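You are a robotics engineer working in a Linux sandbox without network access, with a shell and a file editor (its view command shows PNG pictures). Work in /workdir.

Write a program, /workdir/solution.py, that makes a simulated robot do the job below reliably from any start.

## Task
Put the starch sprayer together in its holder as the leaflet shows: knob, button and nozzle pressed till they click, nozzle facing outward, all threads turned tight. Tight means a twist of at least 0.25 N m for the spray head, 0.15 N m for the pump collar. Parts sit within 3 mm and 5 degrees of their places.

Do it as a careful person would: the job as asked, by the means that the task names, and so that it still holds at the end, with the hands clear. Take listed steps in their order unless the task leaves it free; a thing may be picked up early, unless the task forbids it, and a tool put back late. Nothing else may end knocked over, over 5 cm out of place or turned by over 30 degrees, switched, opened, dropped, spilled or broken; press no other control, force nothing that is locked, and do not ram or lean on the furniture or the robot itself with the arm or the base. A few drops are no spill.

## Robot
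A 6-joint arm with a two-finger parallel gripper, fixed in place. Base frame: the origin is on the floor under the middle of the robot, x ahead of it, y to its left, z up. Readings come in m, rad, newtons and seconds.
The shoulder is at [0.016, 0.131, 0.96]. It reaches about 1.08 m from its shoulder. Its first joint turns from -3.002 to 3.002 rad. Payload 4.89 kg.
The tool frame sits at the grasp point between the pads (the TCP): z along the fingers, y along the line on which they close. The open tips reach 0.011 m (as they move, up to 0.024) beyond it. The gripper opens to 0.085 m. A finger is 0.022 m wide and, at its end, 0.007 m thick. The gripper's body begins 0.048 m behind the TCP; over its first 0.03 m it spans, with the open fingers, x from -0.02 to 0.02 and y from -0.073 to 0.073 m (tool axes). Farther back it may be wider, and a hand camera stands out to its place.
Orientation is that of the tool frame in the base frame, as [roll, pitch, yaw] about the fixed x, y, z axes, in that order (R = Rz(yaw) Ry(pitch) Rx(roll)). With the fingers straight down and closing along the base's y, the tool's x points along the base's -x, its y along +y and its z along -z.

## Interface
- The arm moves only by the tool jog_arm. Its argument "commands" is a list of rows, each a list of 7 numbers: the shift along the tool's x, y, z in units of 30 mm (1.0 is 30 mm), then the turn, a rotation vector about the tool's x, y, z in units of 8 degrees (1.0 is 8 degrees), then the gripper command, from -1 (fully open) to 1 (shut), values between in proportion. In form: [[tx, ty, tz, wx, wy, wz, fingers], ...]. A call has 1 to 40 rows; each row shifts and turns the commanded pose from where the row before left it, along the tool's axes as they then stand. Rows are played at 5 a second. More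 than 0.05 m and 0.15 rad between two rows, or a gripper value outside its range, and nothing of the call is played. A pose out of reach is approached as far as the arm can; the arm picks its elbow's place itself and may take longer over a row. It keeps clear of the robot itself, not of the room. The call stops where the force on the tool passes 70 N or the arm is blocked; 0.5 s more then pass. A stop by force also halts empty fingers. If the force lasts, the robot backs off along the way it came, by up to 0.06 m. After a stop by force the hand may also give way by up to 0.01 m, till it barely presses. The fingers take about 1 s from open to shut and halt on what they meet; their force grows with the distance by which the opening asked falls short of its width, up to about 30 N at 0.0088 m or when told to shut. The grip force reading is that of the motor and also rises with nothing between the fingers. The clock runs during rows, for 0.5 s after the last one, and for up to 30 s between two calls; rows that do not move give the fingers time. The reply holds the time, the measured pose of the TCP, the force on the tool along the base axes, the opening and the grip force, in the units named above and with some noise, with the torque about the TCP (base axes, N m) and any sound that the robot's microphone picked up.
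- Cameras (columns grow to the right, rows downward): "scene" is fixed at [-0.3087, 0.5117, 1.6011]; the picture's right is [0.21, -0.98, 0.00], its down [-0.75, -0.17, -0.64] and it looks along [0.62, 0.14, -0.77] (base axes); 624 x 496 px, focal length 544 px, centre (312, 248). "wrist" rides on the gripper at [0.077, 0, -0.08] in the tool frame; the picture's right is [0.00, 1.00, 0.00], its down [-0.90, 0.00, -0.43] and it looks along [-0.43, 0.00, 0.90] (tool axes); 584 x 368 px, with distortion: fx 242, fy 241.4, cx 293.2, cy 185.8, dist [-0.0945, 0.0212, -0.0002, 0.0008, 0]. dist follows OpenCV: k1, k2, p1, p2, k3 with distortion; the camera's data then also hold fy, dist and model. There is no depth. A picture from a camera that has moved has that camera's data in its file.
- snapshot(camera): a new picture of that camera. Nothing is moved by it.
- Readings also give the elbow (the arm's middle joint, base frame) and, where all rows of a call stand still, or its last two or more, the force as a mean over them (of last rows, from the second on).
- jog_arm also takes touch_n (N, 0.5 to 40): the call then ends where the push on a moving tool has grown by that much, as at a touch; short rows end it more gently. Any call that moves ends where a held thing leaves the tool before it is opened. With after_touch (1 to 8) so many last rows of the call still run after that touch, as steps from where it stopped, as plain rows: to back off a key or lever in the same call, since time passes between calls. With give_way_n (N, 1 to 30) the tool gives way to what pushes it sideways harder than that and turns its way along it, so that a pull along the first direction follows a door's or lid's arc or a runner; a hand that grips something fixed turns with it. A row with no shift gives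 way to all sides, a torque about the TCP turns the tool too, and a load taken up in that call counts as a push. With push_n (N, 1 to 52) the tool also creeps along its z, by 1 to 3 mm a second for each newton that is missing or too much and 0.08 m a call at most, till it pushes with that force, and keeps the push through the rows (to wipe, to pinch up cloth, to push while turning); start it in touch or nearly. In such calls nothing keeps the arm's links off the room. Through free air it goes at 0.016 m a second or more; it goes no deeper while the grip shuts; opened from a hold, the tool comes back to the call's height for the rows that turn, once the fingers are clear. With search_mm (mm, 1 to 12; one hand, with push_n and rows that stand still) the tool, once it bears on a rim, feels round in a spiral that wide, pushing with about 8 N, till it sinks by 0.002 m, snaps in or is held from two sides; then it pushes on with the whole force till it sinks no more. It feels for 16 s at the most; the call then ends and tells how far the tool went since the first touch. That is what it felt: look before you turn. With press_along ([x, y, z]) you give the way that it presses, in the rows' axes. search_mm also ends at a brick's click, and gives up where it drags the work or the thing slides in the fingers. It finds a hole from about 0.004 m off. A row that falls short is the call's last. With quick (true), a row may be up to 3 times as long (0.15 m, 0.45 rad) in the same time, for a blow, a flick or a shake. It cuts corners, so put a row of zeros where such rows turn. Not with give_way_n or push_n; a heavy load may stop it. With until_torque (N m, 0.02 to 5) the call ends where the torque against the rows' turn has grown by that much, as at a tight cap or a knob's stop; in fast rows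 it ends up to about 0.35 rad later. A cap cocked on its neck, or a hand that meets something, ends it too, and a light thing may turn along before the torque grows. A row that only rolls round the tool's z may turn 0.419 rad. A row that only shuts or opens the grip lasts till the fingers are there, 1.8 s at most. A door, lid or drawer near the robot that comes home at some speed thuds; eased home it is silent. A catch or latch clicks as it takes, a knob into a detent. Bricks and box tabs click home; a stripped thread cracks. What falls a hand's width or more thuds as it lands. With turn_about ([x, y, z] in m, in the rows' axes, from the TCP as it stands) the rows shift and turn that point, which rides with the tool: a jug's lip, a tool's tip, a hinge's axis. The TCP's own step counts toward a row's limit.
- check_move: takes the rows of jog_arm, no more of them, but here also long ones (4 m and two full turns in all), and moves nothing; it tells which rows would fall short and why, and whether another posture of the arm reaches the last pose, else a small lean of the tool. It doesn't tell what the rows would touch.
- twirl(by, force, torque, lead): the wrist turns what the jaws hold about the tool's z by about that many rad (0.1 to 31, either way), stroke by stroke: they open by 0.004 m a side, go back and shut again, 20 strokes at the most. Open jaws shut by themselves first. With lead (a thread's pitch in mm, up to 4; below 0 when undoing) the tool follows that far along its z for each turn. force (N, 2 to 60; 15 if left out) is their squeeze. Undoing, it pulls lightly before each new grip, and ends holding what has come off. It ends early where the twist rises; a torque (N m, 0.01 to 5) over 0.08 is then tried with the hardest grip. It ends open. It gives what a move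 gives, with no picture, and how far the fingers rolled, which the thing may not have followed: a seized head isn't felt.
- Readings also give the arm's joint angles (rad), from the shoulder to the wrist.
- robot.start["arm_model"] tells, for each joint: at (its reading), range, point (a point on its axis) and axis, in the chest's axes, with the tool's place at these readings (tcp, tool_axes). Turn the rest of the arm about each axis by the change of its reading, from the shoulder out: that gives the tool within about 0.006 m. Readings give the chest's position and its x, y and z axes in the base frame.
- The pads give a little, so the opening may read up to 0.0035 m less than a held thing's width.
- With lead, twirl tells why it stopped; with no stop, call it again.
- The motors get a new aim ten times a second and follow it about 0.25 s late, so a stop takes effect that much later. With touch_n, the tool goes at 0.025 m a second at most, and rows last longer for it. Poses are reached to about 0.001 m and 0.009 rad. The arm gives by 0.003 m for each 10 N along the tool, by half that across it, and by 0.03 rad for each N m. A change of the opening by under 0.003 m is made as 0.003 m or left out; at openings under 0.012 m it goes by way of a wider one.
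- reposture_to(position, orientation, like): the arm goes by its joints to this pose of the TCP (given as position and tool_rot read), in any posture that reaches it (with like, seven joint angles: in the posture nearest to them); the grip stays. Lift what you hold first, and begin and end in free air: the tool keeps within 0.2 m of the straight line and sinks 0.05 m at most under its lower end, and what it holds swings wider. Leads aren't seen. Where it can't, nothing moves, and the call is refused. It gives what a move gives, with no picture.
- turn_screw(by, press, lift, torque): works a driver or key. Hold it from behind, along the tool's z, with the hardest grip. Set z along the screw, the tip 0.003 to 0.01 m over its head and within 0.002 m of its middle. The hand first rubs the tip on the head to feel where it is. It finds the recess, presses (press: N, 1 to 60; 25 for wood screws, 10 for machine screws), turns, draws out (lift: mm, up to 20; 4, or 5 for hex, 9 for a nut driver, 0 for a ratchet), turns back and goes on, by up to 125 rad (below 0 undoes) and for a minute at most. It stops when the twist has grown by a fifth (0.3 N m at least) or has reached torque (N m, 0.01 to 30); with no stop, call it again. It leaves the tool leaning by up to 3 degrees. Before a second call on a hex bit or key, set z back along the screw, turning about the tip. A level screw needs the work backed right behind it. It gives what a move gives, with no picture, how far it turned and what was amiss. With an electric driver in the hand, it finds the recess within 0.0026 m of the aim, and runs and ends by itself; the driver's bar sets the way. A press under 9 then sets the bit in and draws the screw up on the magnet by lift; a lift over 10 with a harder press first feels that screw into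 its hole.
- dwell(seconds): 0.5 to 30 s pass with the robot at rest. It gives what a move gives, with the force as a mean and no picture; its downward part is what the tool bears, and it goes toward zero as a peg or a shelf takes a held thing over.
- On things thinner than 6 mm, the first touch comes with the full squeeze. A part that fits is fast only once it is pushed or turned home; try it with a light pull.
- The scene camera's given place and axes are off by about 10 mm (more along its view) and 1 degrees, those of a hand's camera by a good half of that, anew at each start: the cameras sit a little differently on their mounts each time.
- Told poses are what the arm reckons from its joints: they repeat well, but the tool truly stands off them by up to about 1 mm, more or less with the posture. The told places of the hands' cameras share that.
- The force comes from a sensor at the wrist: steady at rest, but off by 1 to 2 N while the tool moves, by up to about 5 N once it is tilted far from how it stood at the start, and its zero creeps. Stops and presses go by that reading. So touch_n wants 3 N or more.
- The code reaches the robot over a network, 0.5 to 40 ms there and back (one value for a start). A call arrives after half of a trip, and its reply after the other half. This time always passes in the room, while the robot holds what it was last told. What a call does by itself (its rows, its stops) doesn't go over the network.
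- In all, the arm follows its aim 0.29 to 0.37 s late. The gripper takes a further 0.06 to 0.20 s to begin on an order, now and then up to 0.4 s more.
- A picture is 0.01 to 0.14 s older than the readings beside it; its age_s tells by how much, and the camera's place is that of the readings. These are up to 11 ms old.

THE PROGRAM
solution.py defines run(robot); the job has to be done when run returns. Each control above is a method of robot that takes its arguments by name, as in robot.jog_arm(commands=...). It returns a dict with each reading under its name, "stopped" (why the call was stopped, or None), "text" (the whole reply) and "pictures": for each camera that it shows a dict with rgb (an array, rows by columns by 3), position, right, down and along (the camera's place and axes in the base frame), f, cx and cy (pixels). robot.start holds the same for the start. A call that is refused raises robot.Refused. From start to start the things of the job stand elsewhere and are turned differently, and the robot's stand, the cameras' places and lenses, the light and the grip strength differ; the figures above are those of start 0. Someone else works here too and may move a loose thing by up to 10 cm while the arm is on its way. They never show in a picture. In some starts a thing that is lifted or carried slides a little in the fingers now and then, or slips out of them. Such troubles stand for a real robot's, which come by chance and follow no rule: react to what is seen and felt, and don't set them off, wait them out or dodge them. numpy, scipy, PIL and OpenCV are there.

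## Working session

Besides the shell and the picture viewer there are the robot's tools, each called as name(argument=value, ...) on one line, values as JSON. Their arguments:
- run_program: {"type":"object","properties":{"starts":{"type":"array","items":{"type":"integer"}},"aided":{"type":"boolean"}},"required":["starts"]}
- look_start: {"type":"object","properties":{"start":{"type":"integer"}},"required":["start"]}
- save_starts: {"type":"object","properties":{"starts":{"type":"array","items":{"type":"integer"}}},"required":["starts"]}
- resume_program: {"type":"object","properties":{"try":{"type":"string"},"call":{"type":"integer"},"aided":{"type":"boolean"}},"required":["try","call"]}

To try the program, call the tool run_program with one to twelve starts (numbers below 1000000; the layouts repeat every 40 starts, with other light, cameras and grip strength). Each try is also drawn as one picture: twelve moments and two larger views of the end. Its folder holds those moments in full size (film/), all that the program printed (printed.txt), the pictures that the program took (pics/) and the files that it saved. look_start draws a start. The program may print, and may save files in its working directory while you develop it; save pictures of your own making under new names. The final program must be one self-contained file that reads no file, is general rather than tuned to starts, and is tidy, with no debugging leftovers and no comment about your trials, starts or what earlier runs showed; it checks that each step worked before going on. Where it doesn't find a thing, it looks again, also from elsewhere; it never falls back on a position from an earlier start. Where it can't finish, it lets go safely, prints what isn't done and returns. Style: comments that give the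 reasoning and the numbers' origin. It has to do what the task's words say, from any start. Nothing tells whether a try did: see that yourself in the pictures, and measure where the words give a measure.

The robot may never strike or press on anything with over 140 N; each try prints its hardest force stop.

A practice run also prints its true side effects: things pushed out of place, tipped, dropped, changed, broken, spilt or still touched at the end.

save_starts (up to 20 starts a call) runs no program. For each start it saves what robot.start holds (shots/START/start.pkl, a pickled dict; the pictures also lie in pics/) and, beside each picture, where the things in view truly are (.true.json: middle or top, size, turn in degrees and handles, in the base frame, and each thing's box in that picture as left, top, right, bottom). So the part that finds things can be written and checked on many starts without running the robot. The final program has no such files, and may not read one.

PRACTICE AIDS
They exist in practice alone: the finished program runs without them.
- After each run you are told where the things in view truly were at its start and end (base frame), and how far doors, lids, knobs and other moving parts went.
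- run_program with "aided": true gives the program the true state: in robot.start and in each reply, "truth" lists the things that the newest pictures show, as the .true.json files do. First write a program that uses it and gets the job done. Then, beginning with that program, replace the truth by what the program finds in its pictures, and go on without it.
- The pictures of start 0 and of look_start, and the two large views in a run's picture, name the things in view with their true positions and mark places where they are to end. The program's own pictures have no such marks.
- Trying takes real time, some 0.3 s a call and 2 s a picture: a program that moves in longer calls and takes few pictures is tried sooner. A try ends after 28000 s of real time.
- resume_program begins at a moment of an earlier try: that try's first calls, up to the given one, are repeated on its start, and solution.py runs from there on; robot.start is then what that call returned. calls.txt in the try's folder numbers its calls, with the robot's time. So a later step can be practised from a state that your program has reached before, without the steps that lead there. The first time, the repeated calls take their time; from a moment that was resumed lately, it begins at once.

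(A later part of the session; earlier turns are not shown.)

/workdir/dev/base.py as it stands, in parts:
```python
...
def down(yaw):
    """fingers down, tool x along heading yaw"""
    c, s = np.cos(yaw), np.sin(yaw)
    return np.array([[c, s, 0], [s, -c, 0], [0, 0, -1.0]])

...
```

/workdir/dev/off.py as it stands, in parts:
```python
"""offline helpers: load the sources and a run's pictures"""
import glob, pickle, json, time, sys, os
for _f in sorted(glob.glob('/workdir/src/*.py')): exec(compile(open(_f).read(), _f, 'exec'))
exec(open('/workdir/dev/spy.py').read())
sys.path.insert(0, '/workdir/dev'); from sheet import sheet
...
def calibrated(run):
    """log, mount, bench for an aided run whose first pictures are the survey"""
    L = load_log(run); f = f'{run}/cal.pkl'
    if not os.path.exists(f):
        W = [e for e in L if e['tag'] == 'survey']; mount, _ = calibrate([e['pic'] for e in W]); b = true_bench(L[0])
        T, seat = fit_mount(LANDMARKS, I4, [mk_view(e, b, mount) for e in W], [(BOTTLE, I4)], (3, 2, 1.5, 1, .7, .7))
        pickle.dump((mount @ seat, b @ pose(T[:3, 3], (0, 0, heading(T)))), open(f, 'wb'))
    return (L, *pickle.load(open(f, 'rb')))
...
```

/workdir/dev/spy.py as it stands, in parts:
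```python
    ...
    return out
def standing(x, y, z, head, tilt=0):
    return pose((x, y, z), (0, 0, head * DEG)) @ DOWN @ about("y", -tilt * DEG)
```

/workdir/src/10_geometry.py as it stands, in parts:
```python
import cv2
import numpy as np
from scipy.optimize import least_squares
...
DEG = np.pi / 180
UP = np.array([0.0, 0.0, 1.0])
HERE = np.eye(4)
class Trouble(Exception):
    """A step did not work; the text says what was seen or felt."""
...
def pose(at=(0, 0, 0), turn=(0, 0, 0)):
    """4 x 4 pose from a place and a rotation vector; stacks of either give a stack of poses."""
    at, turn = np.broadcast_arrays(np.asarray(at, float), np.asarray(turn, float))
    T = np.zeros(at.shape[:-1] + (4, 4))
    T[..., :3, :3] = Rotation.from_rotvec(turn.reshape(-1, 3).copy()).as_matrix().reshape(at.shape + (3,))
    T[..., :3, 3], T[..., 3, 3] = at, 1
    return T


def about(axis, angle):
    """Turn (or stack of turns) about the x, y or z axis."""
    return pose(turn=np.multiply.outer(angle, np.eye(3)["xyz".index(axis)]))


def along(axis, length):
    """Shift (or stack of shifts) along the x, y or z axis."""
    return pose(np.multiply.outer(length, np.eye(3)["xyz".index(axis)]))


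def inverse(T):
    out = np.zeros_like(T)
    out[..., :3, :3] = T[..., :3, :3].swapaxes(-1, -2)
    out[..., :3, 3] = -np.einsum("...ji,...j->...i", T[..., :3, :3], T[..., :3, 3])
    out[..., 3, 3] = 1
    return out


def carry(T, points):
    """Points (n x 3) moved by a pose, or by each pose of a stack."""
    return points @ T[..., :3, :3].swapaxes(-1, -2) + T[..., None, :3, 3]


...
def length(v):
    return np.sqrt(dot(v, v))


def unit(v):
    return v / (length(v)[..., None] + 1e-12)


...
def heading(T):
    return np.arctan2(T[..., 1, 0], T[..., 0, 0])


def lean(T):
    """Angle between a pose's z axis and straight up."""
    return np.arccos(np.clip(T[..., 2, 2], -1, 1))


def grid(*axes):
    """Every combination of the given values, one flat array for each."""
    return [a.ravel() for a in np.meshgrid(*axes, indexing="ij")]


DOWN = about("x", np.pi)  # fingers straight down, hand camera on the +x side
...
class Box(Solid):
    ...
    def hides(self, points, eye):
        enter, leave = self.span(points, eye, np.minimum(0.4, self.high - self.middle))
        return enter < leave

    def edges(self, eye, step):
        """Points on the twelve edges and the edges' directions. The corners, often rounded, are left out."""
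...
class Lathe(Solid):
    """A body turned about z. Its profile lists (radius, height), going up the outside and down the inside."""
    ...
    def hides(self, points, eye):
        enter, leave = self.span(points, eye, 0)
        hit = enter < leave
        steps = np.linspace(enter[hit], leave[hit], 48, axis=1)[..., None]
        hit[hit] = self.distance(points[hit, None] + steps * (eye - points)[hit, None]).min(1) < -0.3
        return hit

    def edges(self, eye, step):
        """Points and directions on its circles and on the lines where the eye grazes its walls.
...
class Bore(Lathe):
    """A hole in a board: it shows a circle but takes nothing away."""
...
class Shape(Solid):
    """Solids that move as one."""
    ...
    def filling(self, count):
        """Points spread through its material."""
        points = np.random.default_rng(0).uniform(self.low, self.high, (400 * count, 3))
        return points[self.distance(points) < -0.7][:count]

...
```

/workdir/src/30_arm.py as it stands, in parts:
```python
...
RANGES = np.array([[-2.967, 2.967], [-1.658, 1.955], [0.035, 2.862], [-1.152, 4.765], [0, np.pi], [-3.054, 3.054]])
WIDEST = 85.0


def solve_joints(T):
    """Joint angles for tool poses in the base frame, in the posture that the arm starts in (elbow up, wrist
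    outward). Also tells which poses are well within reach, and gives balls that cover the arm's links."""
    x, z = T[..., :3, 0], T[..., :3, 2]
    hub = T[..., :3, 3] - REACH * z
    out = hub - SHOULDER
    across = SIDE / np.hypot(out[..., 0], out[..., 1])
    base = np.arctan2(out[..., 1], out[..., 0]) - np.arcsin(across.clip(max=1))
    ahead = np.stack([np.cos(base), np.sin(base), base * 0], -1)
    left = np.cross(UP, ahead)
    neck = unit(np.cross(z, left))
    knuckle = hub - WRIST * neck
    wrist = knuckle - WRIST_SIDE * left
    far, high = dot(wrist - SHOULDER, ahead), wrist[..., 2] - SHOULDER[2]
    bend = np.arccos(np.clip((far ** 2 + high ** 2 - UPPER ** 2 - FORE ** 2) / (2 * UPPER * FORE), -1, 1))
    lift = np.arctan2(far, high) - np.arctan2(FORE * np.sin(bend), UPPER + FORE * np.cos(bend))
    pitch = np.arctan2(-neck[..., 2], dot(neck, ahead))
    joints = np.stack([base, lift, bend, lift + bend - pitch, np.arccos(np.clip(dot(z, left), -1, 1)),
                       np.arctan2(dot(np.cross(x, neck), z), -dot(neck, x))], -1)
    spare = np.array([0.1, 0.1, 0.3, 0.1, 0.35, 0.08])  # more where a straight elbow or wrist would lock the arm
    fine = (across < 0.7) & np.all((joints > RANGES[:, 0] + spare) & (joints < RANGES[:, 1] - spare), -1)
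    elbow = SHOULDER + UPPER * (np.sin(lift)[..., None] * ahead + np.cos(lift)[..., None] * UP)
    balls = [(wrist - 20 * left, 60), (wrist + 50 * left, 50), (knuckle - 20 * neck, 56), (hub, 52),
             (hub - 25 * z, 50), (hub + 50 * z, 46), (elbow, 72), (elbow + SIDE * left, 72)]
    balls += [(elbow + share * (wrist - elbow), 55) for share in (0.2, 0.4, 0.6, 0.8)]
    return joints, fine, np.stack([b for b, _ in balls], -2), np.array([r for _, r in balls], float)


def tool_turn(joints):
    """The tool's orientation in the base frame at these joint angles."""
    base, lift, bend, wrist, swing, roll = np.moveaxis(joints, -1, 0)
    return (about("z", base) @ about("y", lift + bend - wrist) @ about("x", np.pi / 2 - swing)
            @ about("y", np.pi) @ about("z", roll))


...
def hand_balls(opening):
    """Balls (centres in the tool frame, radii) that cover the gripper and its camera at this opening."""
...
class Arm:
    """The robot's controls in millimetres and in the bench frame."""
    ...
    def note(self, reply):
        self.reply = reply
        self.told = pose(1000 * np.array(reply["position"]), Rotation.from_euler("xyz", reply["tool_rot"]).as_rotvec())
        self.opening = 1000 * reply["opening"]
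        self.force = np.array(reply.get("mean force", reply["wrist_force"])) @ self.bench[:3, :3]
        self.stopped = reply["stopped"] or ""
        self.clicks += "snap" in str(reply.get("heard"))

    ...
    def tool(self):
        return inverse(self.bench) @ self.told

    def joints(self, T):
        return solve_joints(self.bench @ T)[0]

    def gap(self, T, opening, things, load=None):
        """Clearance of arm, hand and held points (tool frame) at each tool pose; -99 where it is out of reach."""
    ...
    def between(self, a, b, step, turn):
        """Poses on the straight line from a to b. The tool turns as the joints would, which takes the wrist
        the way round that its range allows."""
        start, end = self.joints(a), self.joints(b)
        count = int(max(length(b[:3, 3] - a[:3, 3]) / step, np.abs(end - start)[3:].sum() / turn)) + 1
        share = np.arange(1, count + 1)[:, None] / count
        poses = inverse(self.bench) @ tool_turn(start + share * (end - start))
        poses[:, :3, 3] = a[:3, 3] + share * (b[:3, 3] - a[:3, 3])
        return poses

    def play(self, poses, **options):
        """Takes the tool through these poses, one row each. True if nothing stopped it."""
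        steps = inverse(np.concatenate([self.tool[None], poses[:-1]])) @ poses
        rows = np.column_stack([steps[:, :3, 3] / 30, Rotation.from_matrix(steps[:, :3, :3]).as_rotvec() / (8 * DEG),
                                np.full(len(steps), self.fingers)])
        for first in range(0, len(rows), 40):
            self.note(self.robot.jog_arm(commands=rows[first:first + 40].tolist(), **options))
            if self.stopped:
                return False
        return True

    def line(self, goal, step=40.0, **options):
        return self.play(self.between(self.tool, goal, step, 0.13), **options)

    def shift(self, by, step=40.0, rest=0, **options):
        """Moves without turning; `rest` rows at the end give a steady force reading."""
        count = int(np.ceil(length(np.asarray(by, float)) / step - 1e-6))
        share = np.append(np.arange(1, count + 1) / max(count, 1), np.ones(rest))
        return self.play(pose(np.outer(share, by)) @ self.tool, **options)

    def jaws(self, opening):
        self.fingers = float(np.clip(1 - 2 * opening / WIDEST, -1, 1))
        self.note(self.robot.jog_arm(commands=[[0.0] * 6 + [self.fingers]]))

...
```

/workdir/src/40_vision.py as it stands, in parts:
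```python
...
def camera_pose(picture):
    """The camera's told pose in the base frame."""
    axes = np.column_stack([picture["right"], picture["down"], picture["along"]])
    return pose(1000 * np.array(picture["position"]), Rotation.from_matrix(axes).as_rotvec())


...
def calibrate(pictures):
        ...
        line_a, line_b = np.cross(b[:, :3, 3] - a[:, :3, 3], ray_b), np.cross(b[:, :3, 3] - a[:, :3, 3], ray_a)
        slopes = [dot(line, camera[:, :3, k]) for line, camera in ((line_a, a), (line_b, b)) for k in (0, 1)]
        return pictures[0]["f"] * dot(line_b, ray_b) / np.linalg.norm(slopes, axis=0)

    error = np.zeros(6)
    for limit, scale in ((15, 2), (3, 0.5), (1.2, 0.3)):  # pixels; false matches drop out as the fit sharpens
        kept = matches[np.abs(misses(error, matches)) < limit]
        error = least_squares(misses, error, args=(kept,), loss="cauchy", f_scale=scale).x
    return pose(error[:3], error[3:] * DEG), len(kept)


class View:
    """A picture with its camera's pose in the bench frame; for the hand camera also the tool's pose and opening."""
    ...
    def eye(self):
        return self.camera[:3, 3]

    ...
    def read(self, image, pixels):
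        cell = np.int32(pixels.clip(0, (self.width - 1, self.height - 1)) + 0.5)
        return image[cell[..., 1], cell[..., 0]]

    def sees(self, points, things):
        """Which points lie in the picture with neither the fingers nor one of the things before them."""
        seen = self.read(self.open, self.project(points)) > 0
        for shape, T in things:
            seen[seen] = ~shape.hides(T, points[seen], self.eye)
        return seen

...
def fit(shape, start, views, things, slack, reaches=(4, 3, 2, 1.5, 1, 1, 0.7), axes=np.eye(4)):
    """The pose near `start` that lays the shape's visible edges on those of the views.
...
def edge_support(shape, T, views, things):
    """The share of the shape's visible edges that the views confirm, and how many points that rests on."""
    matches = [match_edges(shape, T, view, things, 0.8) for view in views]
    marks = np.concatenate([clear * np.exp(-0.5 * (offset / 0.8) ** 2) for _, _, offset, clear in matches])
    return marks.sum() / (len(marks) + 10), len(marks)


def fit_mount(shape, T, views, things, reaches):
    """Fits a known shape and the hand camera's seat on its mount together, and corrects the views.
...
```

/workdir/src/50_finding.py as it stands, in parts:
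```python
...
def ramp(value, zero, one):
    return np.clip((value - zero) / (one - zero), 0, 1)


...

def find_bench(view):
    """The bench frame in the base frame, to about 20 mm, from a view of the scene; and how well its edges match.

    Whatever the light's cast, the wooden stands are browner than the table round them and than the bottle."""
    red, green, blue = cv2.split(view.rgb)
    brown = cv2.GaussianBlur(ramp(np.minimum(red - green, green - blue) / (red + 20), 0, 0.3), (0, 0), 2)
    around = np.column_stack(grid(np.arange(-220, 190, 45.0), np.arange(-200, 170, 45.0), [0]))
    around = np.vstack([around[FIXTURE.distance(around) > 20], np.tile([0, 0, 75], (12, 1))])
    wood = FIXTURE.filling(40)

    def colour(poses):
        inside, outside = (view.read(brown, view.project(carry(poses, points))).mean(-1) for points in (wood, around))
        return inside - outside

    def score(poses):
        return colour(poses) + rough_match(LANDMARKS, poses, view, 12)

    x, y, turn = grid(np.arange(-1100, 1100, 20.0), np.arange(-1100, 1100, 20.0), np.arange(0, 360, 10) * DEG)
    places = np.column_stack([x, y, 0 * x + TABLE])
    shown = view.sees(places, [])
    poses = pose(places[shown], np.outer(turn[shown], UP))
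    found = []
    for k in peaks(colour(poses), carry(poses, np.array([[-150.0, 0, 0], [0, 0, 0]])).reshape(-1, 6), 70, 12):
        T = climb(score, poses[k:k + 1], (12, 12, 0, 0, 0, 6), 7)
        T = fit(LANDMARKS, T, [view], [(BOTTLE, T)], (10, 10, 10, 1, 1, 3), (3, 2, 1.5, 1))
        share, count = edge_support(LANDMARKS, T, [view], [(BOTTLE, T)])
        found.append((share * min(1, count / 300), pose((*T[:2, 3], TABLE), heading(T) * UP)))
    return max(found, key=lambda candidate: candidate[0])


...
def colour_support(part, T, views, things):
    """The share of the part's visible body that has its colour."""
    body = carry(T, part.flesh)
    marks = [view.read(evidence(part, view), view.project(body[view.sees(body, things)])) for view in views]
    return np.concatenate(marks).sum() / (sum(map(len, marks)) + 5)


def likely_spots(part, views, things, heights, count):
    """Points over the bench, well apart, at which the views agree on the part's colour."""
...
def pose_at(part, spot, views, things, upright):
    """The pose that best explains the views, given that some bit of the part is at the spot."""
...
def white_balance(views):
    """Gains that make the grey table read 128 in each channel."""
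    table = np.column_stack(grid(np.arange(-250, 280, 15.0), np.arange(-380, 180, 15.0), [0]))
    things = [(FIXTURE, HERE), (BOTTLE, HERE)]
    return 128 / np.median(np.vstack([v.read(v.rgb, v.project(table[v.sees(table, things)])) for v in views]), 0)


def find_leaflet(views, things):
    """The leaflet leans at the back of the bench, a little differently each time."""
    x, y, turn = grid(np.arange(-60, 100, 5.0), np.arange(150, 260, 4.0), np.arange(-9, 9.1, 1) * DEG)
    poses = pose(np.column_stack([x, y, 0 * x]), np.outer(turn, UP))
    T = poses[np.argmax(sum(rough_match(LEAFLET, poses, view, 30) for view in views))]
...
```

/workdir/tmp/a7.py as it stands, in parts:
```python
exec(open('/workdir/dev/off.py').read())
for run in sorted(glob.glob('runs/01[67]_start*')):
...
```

```bash
cd /workdir; cat > src/20_models.py <<'E'


# ---------------------------------------------------------------- what stands on the bench
# All sizes were measured by laying edges over hand camera pictures taken from several sides.

TABLE = 740.0  # the bench top over the floor; refined from the pictures

FIXTURE = Shape(
    Box((-58, -58, 0), (58, 58, 6)), Box((-51, -51, 0), (51, 51, 31.5)),  # the holder
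    Box((-180, -60, 67.4), (-120, 160, 75)), Box((-180, -60, 0), (-120, 160, 20)),  # the rack's top and base
    Box((-180, -60, 0), (-120, -52, 68)), Box((-180, 152, 0), (-120, 160, 68)),  # and its ends
    Box((80, -115, 0), (140, -55, 4)), Box((96, -111, 0), (102, -59, 13)), Box((118, -111, 0), (124, -59, 13)),  # ring
    Box((-76, -116, 0), (-44, -84, 11.7)))  # a small block
LANDMARKS = Shape(  # the fixture's cleanest edges
    Box((-51, -51, 31.5), (51, 51, 31.5)), Box((-179.8, -59.9, 67.4), (-120, 159.6, 75)),
    Bore(-150, 120, 75, 16), Bore(-150, 50, 75, 24), Bore(-150, -25, 75, 33.2),
    Box((-76, -116, 11.7), (-44, -84, 11.7)))
BOTTLE = Shape(Box((-35, -35, 6), (35, 35, 88)),
               Lathe([(17, 80), (40, 80), (24, 100), (24, 121), (20.7, 121), (20.7, 112), (17, 112)]))
RIM = Shape(Bore(0, 0, 121, 47.8), Bore(0, 0, 121, 40.8))  # the top of the bottle's neck
LEAFLET = Shape(Box((-210, 6.4, -1), (210, 306, 0), about("x", 60 * DEG)))
ROOM = Shape(Box((-1500, -410, -40), (300, 500, 0)),  # the bench top
             Box((297, -1500, -700), (400, 600, 1500)), Box((-1500, 400, 0), (300, 500, 1500)),  # the walls
             Box((-900, 120, 0), (-255, 225, 58)),  # another job's board, and its chart
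             Box((-900, 0, -30), (-240, 400, 0), pose((0, 228, 0), (60 * DEG, 0, 0))))


@dataclass
class Hold:
    """Where the pads can take a part: across its axis at this height, the tips best reaching `bite` further."""
    height: float
    width: float
    bite: float = 5
    shift: float = 0  # of the grip's middle from the axis
    sides: Sequence = range(0, 360, 10)  # directions from which the pads may close


class Part(Shape):
    """A part in its own axes: the origin under its axis, z up as it is fitted, x along a spout."""

    def __init__(self, name, solids, holds, hue=None, stands=0):
        super().__init__(*solids)
        self.name, self.holds = name, holds
        self.hue = hue  # middle and width in degrees; none for black, grey and white
        self.stands = stands  # its height on the stand that is made for it
        self.round = len(solids) == 1
        self.flesh = self.filling(40)
        self.skin = self.edges(HERE, np.array([0, 1e4, 0]), 5)[0]


SIDEWAYS = about("y", 90 * DEG)  # lays a turned body along x
TUBE = Part("dip tube",
            [Lathe([(0, 0), (11.8, 0), (11.8, 10), (3.7, 10), (3.7, 41.3), (15.6, 46.8), (15.6, 100.6), (20, 100.6),
                    (20, 103), (12.6, 103), (12.6, 50), (0, 50)])],
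            [Hold(102, 40), Hold(70, 31.2, 8)], hue=(135, 20))
# Squeezed across, the ring would go oval, so it is taken by its wall. The flat inner pad bridges its curve.
RING = Part("sealing ring",
            [Lathe([(14.8, 0), (18.5, 0), (20, 1.5), (20, 4.5), (18.5, 6), (14.8, 6), (13.4, 4.5), (13.4, 1.5)])],
            [Hold(4.8, 12.3, 3, shift=14.2)], hue=(9, 6), stands=13)
HEAD = Part("spray head",
            [Lathe([(24.5, 0), (27.8, 0), (27.8, 21.3), (15.9, 30.2), (15.9, 50), (12.9, 50), (12.9, 18), (24.5, 18)]),
             Box((-73.4, -10.9, 16), (-24, 10.9, 25.8)), Box((-72, -9, 4), (-40, 9, 16)), Bore(-50, 0, 25.8, 8.2),
             Lathe([(0, 24), (5.6, 24), (5.6, 50), (0, 50)], pose((0, 0, 20.2)) @ SIDEWAYS),
             Lathe([(0, 13.5), (7.7, 13.5), (7.7, 30), (3.6, 30), (3.6, 39.5), (0, 39.5)], pose((55, 0, 0)))],
            [Hold(41, 31.8, 8), Hold(11, 55.6, 8)], hue=(219, 15))
BARREL = Part("pump barrel",
              [Lathe([(0, 0), (10.3, 0), (11.2, 1.2), (11.2, 88), (14.9, 88), (14.9, 91), (9.2, 91), (9.2, 6), (0, 6)])],
              [Hold(90, 29.8), Hold(62, 22.4, 8)])
PLUNGER = Part("pump plunger",
               [Lathe([(0, 0), (8, 0), (8, 10), (4.4, 10), (4.4, 68), (7.5, 68), (7.5, 70), (4.4, 70), (4.4, 108),
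                       (0, 108)])],
               [Hold(102, 8.8, 8), Hold(88, 8.8)], stands=6)
COLLAR = Part("pump collar",
              [Lathe([(17, 0), (19.7, 0), (19.7, 18.9), (4.9, 18.9), (4.9, 15), (17, 15)])],
              [Hold(13, 39.4, 8), Hold(6, 39.4)])
KNOB = Part("pump knob",
            [Lathe([(4.5, 0), (14.6, 0), (18.1, 6.3), (18.1, 14.3), (13.9, 21), (0, 21), (0, 10), (4.5, 10)])],
            [Hold(10.3, 36.2)], hue=(46, 6))
BUTTON = Part("thumb button",
              [Lathe([(0, 0), (2.5, 0), (3.7, 2), (3.7, 8.1), (8.7, 8.1), (8.7, 17.3), (7.5, 18.7), (0, 18.7)])],
              [Hold(15, 17.4), Hold(11.5, 17.4)], hue=(3, 7))
NOZZLE = Part("spray nozzle",
              [Lathe([(3.6, 0), (9.25, 0), (9.25, 18.4), (8, 21), (0, 21), (0, 10), (3.6, 10)]),
               Lathe([(0, 7), (5, 7), (5, 15), (2.9, 19.1), (0, 19.1)], pose((0, 0, 15.3)) @ SIDEWAYS)],
              [Hold(14, 18.5, 8), Hold(6, 18.5), Hold(15.3, 28.4, 8, shift=4.9, sides=range(-110, -69, 10))],
              hue=(22, 4))


@dataclass
class Step:
    """A step of the leaflet. Heights are those of the part's foot."""
    part: Part
    onto: Shape
    mouth: tuple  # the middle of the rim or the tip that the part meets first, in the axes of `onto`
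    depth: float  # how far under the mouth it ends
    rests: float = 0  # how far over its end it comes to rest by itself
    loose: float = 0  # up to this far over its end it is guided well enough to be let go
    pitch: float = 0
    torque: float = 0
    clicks: bool = False


# The torques are 1.6 times those asked for, since the wrist's reading is noisy.
STEPS = (Step(TUBE, BOTTLE, (0, 0, 121), 110, loose=26),
         Step(RING, BOTTLE, (0, 0, 121), 7, loose=6.5),
         Step(HEAD, BOTTLE, (0, 0, 121), 19, rests=8, loose=8, pitch=4, torque=0.4),
         Step(BARREL, HEAD, (0, 0, 50), 88, loose=26),
         Step(PLUNGER, BARREL, (0, 0, 91), 85, loose=20),
         Step(COLLAR, PLUNGER, (0, 0, 108), 38, rests=6, loose=10, pitch=3, torque=0.24),
         Step(KNOB, PLUNGER, (0, 0, 108), 10, rests=1, loose=3, clicks=True),
         Step(BUTTON, HEAD, (-50, 0, 25.8), 7.8, rests=1, loose=3, clicks=True),
         Step(NOZZLE, HEAD, (55, 0, 39.5), 9.5, rests=10, loose=3, clicks=True))
PARTS = tuple(step.part for step in STEPS)
E
python - <<'E'
s=open('/workdir/src/10_geometry.py').read()
s=s.replace("import cv2\n","from dataclasses import dataclass\nfrom typing import Sequence\n\nimport cv2\n")
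s=s.replace('''def grid(*axes):''','''def angle_between(a, b):
    """The turn that takes one pose's axes into another's."""
    return np.arccos(np.clip((np.einsum("...ij,...ij->...", a[..., :3, :3], b[..., :3, :3]) - 1) / 2, -1, 1))


def raised(T, height):
    return along("z", height) @ T


def grid(*axes):''')
s=s.replace('''    """4 x 4 pose from a place and a rotation vector; stacks of either give a stack of poses."""
    at, turn =''','''    """4 x 4 pose from a place and a rotation vector; stacks of either give a stack of poses."""
    at, turn =''')
open('/workdir/src/10_geometry.py','w').write(s)
s=open('/workdir/src/30_arm.py').read()
a=s.index('        start, end = self.joints(a), self.joints(b)'); b=s.index('    def play(')
s=s[:a]+'''        start, end = self.joints(a), self.joints(b)
        turns = tool_turn(np.linspace(start, end, 11))
        count = int(max(length(b[:3, 3] - a[:3, 3]) / step, 10 * angle_between(turns[1:], turns[:-1]).max() / turn)) + 1
        poses = inverse(self.bench) @ tool_turn(np.linspace(start, end, count + 1))
        poses[:, :3, 3] = np.linspace(a[:3, 3], b[:3, 3], count + 1)
        return poses[1:]

'''+s[b:]
s=s.replace("spare = np.array([0.1, 0.1, 0.3, 0.1, 0.35, 0.08])","spare = np.array([0.1, 0.1, 0.3, 0.1, 0.35, 0.03])")
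open('/workdir/src/30_arm.py','w').write(s)
E
cat > src/60_cell.py <<'E'


# ---------------------------------------------------------------- looking and moving about

def standing(x, y, z, towards, tilt=0):
    """Tool pose with the fingers down and the camera towards that bearing; a positive tilt lowers the camera."""
    return pose((x, y, z), towards * DEG * UP) @ DOWN @ about("y", -tilt * DEG)


def stood(T, height):
    """The same place and heading, exactly upright."""
    return pose((*T[:2, 3], height), heading(T) * UP)


# Together the high views show every corner of the bench past the rack and the bottle. The low ones, with their
# slant, pin the camera's mount down.
HIGH_VIEWS = [standing(*v) for v in ((0, -170, 250, -90), (-40, 40, 250, -90), (110, 100, 230, 0, -18),
                                     (120, -90, 240, -20, -5), (-150, -60, 240, -170, 10), (-110, 110, 250, 160, -10))]
LOW_VIEWS = [standing(*v) for v in ((-50, -30, 165, -150, -25), (0, 30, 175, -90, 25), (10, -40, 170, -60, -25))]
HOME = standing(-40, -20, 280, -90)
OVER_ALL = 125  # clears the tallest loose part, wherever it may stand
PLAUSIBLE = 0.2  # edge support times colour support: true matches give over 0.3, chance ones rarely over 0.2


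class Cell:
    """What is known of the bench, and the ways to look at it and move over it."""

    def __init__(self, robot):
        self.robot, self.arm = robot, Arm(robot)
        self.mount, self.gain = HERE, 1.0
        self.places = {FIXTURE: HERE, BOTTLE: HERE, ROOM: HERE, LEAFLET: pose((20, 170, 0))}
        self.done = []  # the parts that are fitted
        self.unsure = set()  # parts that may lie any way up
        self.views = []  # since anything last changed on the bench
        self.held, self.grip, self.width = None, HERE, 0.0  # the part in the hand, its pose there, the opening on it
        self.random = np.random.default_rng(0)

    def things(self, *but):
        return [(shape, T) for shape, T in self.places.items() if shape not in but]

    def loose(self):
        return [part for part in PARTS if part not in self.done and part is not self.held]

    # -- moving

    def route(self, goal):
        """Stops on a clear way to the goal: straight up, across, and straight down."""
        arm, start, things = self.arm, self.arm.tool, self.things()
        load = carry(self.grip, self.held.skin) if self.held else np.zeros((0, 3))
        reach = np.vstack([hand_balls(arm.opening)[0], load])
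        hang = max(T[2, 3] - carry(T, reach)[:, 2].min() for T in (start, goal))
        least = min(4, *arm.gap(np.array([start, goal]), arm.opening, things, load)) - 1

        def cost(stops):
            poses = np.concatenate([arm.between(a, b, 10, 0.08) for a, b in zip([start] + stops, stops)])
            gaps = arm.gap(poses, arm.opening, things, load)
            return len(poses) + np.sum((15 - gaps).clip(min=0) ** 2) / 10 + 1e6 * (gaps.min() < least)

        def ways(height, vias):
            a, b = (raised(T, max(0, height - T[2, 3])) for T in (start, goal))
            return [[a, *via, b, goal] for via in vias(a, b)]

        def turn_first_or_last(a, b):
            return [], [pose(a[:3, 3] - b[:3, 3]) @ b], [pose(b[:3, 3] - a[:3, 3]) @ a], [HOME]

        def detours(*_):
            low, high = (-200, -300, OVER_ALL + hang, -180, -40), (150, 100, 380, 180, 40)
            return [[standing(*self.random.uniform(low, high))] for _ in range(25)]

        for vias in (turn_first_or_last, detours):
            options = [stops for extra in (0, 35, 80, 130) for stops in ways(OVER_ALL + hang + extra, vias)]
            costs = [cost(stops) for stops in options]
            if min(costs) < 1e6:
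                return options[np.argmin(costs)]
        return None

    def slipped(self):
        """Raises if the jaws have closed in on where the held part was."""
        if self.held and self.arm.opening < self.width - 0.5 * SQUEEZE:
            part, self.held = self.held, None
            self.arm.note(self.robot.dwell(seconds=3))  # till it has stopped rolling
            self.views = []
            raise Trouble(f"the {part.name} left the fingers")

    def move(self, goal, step=40.0, **options):
        """Straight to the goal. False if a touch that was asked for ended the move."""
        for _ in range(4):
            arrived = self.arm.line(goal, step, **options)
            if "held thing" in self.arm.stopped:  # it may only have slid: see whether the jaws close in
                self.arm.shift((0, 0, 0), rest=4)
                self.slipped()
                continue
            self.slipped()
            if arrived or "touch_n" in options:
                return arrived
            break
        raise Trouble(f"the arm stopped: {self.arm.stopped}")

    def travel(self, goal):
        stops = self.route(goal)
        if stops is None:
            raise Trouble("no clear way for the arm")
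        for stop in stops:
            if length(stop[:3, 3] - self.arm.tool[:3, 3]) > 2 or angle_between(stop, self.arm.tool) > 1.5 * DEG:
                self.move(stop)

    def can_visit(self, T, margin):
        return self.arm.gap(T[None], self.arm.opening, self.things())[0] > margin and self.route(T) is not None

    # -- looking

    def picture(self):
        self.arm.shift((0, 0, 0), rest=1)  # a picture may be 0.14 s older than the pose told with it
        return self.robot.snapshot(camera="wrist")["pictures"]["wrist"], self.arm.told, self.arm.opening

    def view(self, picture, told, opening):
        back = inverse(self.arm.bench)
        return View(picture, back @ camera_pose(picture) @ self.mount, back @ told, opening, self.gain)

    def look(self):
        return self.view(*self.picture())

    def tour(self, poses, margin):
        """Pictures from those of the poses that the arm can take."""
        pictures = []
        for T in poses:
            if self.can_visit(T, margin):
                self.travel(T)
                pictures.append(self.picture())
        return pictures

    def anywhere(self, count):
        low, high = (-330, -300, 150, -180, -30), (200, 130, 280, 180, 40)
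        return [standing(*self.random.uniform(low, high)) for _ in range(count)]

    def look_closely(self, points, count, *but):
        """Views of the points from near by, past everything else and from well different sides."""
        arm, centre = self.arm, (points.min(0) + points.max(0)) / 2
        arm.jaws(WIDEST)
        spots = np.array([(25, 0, 40), (35, 65, 40), (35, -65, 40), (15, 0, 80), (25, 90, 80), (25, -90, 80),
                          (10, 0, 140), (10, 110, 160), (10, -110, 160)])  # in the tool frame, clear of the fingers
        turns = np.array([standing(0, 0, 0, towards, tilt) for towards in range(0, 360, 20) for tilt in (-25, 0, 25)])
        poses = (pose(centre) @ turns[:, None] @ pose(-spots)).reshape(-1, 4, 4)
        poses = poses[arm.gap(poses, WIDEST, self.things()) > 12]
        eyes = carry(poses, LENS_AT[None])[:, 0]
        points = self.random.choice(points, 12)
        hidden = np.any([shape.hides(T, np.tile(points, (len(eyes), 1)), np.repeat(eyes, 12, 0))
                         for shape, T in self.things(*but)], 0).reshape(-1, 12).mean(1)
        size = np.ptp(points, axis=0).max()
        cost = 8 * hidden + np.abs(length(eyes - centre) - max(125, 1.4 * size)) / 50
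        views = []
        while len(views) < count and cost.min(initial=np.inf) < np.inf:
            k = np.argmin(cost + 0.4 * np.abs(arm.joints(poses) - arm.joints(arm.tool)).sum(1))
            cost[k] = np.inf
            if self.route(poses[k]) is not None:
                self.travel(poses[k])
                views.append(self.look())
                apart = np.arccos(np.clip(unit(eyes - centre) @ unit(eyes[k] - centre), -1, 1))
                cost += 6 * ramp(apart, 55 * DEG, 0)
        if not views:
            raise Trouble("no place to look from")
        self.views += views
        return views

    # -- the bench

    def find_the_bench(self):
        """Places the bench frame by the scene camera, and then more nearly by the hand camera."""
        arm, picture = self.arm, self.robot.start["pictures"]["scene"]
        for _ in range(4):
            support, bench = find_bench(View(picture, camera_pose(picture)), HERE, 1100, 180)
            if support > 0.5:  # true matches give 0.6 to 0.9, chance ones about 0.4
                break
            # The arm may be in the way. Towards its own stand and upward it meets nothing.
            out = arm.told[:3, 3] * (1, 1, 0)
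            arm.shift(40 * UP - unit(out) * np.clip(length(out) - 380, 0, 120) + 70 * np.cross(UP, unit(out)))
            picture = self.robot.snapshot(camera="scene")["pictures"]["scene"]
        else:
            raise Trouble("the holder is not in view")
        arm.bench = bench
        # The scene camera may be 70 mm out, so the hand turns only once it is well away from the wall.
        arm.shift(HOME[:3, 3] - arm.tool[:3, 3])
        arm.jaws(WIDEST)
        for T in (HOME, along("y", -60) @ HOME, along("x", -60) @ HOME):
            self.move(T)
            support, bench = find_bench(self.look(), HERE, 120, 10, height=0)
            if support > 0.45:
                arm.bench = arm.bench @ bench
                return
        raise Trouble("the holder is not where the scene camera showed it")

    def calibrate(self):
        """Finds the hand camera's seat and the bench frame to about 0.5 mm, the light's cast and the leaflet."""
        pictures = self.tour(HIGH_VIEWS, 20)
        for more in (LOW_VIEWS, self.anywhere(6), self.anywhere(6)):
            self.mount = calibrate([picture for picture, _, _ in pictures])
            for extra in (more, []):
                views = [self.view(*p) for p in pictures]
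                T, seat = fit_mount(LANDMARKS, HERE, views, [(BOTTLE, HERE)], (5, 4, 3, 2, 1.5, 1, 0.7, 0.7))
                support = edge_support(LANDMARKS, T, views, [(BOTTLE, T)])[0]
                self.mount, self.arm.bench = self.mount @ seat, self.arm.bench @ stood(T, T[2, 3])
                pictures += self.tour(extra, 12)
            if support > 0.6:  # a true fit gives about 0.8
                break
        else:
            raise Trouble("the hand camera's pictures do not agree")
        self.gain = white_balance([self.view(*p) for p in pictures])
        self.views = [self.view(*p) for p in pictures]
        self.places[LEAFLET] = find_leaflet(self.views, self.things(LEAFLET, ROOM))

    # -- the parts

    def quality(self, part, T, views):
        things = self.things(part)
        return edge_support(part, T, views, things)[0] * colour_support(part, T, views, things)

    def settled(self, part, T, views):
        """The pose fitted to the views. If that stands on the bench or on the part's stand, it does so exactly."""
        things = self.things(part)
        if len(views) > 1:
            T = fit(part, T, views, things, (3, 3, 3, 8, 8, 8))
        for height in {0, part.stands}:
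            if lean(T) < 9 * DEG and abs(T[2, 3] - height) < 2.5:
                return fit(part, stood(T, height), views, things, (3, 3, 0.01, 0.01, 0.01, 8), (3, 2, 1.5, 1, 1, 0.7))
        return T if len(views) > 1 else fit(part, T, views, things, (1, 1, 0.3, 1, 1, 2))

    def search(self, part, upright):
        """Looks for the part in the views so far and notes the best place, if that is plausible."""
        heights = [part.stands + 0.8 * part.high[2]] if upright else [5, 13, 25, 40, 82, 95, 125, 160]
        things, found = self.things(part), []
        for spot in likely_spots(part, self.views, things, heights, 3 if part.hue else 8):
            T = self.settled(part, pose_at(part, spot, self.views, things, upright), self.views)
            found.append((self.quality(part, T, self.views), T))
            if found[-1][0] > 2 * PLAUSIBLE:
                break
        quality, T = max(found, key=lambda candidate: candidate[0], default=(0, None))
        if quality > (1.4 if upright else 0.7) * PLAUSIBLE:  # a closer look follows on a find in any other pose
            self.places[part] = T
            if not upright:
                self.unsure.add(part)

    def take_stock(self, needed, upright=False):
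        """Checks all loose parts from above and looks for those that have gone, longest for the needed one."""
        for attempt in range(4):
            if attempt or len(self.views) < 5:
                self.arm.jaws(WIDEST)
                self.views += [self.view(*p) for p in self.tour(self.anywhere(6) if attempt else HIGH_VIEWS, 12)]
            for part in self.loose():
                if part in self.places and self.gone(part, self.views):
                    del self.places[part]
            # The plainest parts first: once known, they no longer mislead the search for the others.
            for standing_only in (True, False)[not upright:]:
                for part in (TUBE, HEAD, KNOB, RING, COLLAR, NOZZLE, BUTTON, BARREL, PLUNGER):
                    if part in self.loose() and part not in self.places:
                        self.search(part, standing_only)
            if all(part in self.places for part in needed):
                return

    def gone(self, part, views):
        """Whether the views show the part's place well, but not the part."""
        T, things = self.places[part], self.things(part)
        views = [v for v in views if v.sees(carry(T, part.flesh), things).mean() > 0.5]
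        return bool(views) and self.quality(part, self.settled(part, T, views), views) < 0.7 * PLAUSIBLE

    def track_bottle(self, views):
        """The bottle has play in its holder. Follows it, with what is fitted, by its rim or by the head."""
        anchor, shape = (HEAD, HEAD) if HEAD in self.done else (BOTTLE, RIM)
        was = self.places[anchor]
        T = fit(shape, was, views, self.things(anchor), (2, 2, 1, 0.3, 0.3, 3 * (anchor is HEAD) + 0.01))
        for thing in [BOTTLE] + self.done:
            self.places[thing] = T @ inverse(was) @ self.places[thing]

    def inspect(self, part):
        """Measures the part's pose from close by; raises if it is not there."""
        if part not in self.places:
            self.take_stock([part])
            if part not in self.places:
                raise Trouble(f"the {part.name} is nowhere to be seen")
        T = self.places[part]
        points = carry(T, part.skin)
        on_bottle = points[:, 2].max() > 110 and np.hypot(*T[:2, 3]) < 80
        if on_bottle:
            points = points[points[:, 2] > points[:, 2].max() - 25]  # the rest may be sunk in it
        views = self.look_closely(points, 3 if part in self.unsure else 2, part)
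        if on_bottle:
            self.track_bottle(views)
        options = [self.settled(part, T, views)]
        if part in self.unsure or self.quality(part, options[0], views) < 1.5 * PLAUSIBLE:
            other = pose_at(part, points.mean(0), views, self.things(part), False)
            ends = pose(part.middle) @ pose(turn=np.pi * np.eye(4, 3)) @ pose(-part.middle)  # and end for end
            options += [self.settled(part, guess, views) for guess in np.vstack([other @ ends, T @ ends[:3]])]
        qualities = [self.quality(part, option, views) for option in options]
        if max(qualities) < PLAUSIBLE:
            del self.places[part]
            raise Trouble(f"the {part.name} is not where it was thought to be")
        self.places[part] = options[np.argmax(qualities)]
        self.unsure.discard(part)
E
python - <<'E'
s=open('/workdir/src/50_finding.py').read()
s=s.replace('def find_bench(view):','def find_bench(view, reach, turn, height):')
s=s.replace('''    x, y, turn = grid(np.arange(-1100, 1100, 20.0), np.arange(-1100, 1100, 20.0), np.arange(0, 360, 10) * DEG)
    places = np.column_stack([x, y, 0 * x + TABLE])
''','''    x, y, turn = grid(*[np.arange(-reach, reach + 1, 20.0)] * 2, np.arange(-turn, turn + 1, 10) * DEG)
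    places = np.column_stack([x, y, 0 * x + height])
''').replace("pose((*T[:2, 3], TABLE), heading(T) * UP)","stood(T, height)")
s=s.replace('''"""The bench frame in the base frame, to about 20 mm, from a view of the scene; and how well its edges match.
''','''"""How well the fixture's edges match the view, and its pose, sought within `reach` mm and `turn` degrees.
''')
open('/workdir/src/50_finding.py','w').write(s)
s=open('/workdir/src/60_cell.py').read()
a=s.index('def stood('); b=s.index('# Together the high')
st=s[a:b]; s=s[:a]+s[b:]
s=s.replace("camera_pose(picture)), HERE, 1100, 180)","camera_pose(picture)), 1100, 180, TABLE)").replace("find_bench(self.look(), HERE, 120, 10, height=0)","find_bench(self.look(), 120, 10, 0)")
open('/workdir/src/60_cell.py','w').write(s)
s=open('/workdir/src/10_geometry.py').read()
s=s.replace('def grid(*axes):',st+'def grid(*axes):')
open('/workdir/src/10_geometry.py','w').write(s)
s=open('/workdir/src/40_vision.py').read()
s=s.replace("return pose(error[:3], error[3:] * DEG), len(kept)","return pose(error[:3], error[3:] * DEG)")
open('/workdir/src/40_vision.py','w').write(s)
s=open('/workdir/src/30_arm.py').read()
s=s.replace("WIDEST = 85.0\n","WIDEST = 85.0\nSQUEEZE = 9.0  # asked this much under a thing's width, the jaws give their full force\nLENS_AT = np.array([77.0, 0.0, -80.0])  # the hand camera in the tool frame\n")
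open('/workdir/src/30_arm.py','w').write(s)
s=open('/workdir/dev/off.py').read()
s=s.replace("mount, _ = calibrate(","mount = calibrate(")
open('/workdir/dev/off.py','w').write(s)
s=open('/workdir/dev/spy.py').read()
s=s[:s.index('def standing(')]
open('/workdir/dev/spy.py','w').write(s)
E
```

```text
(no output)
```

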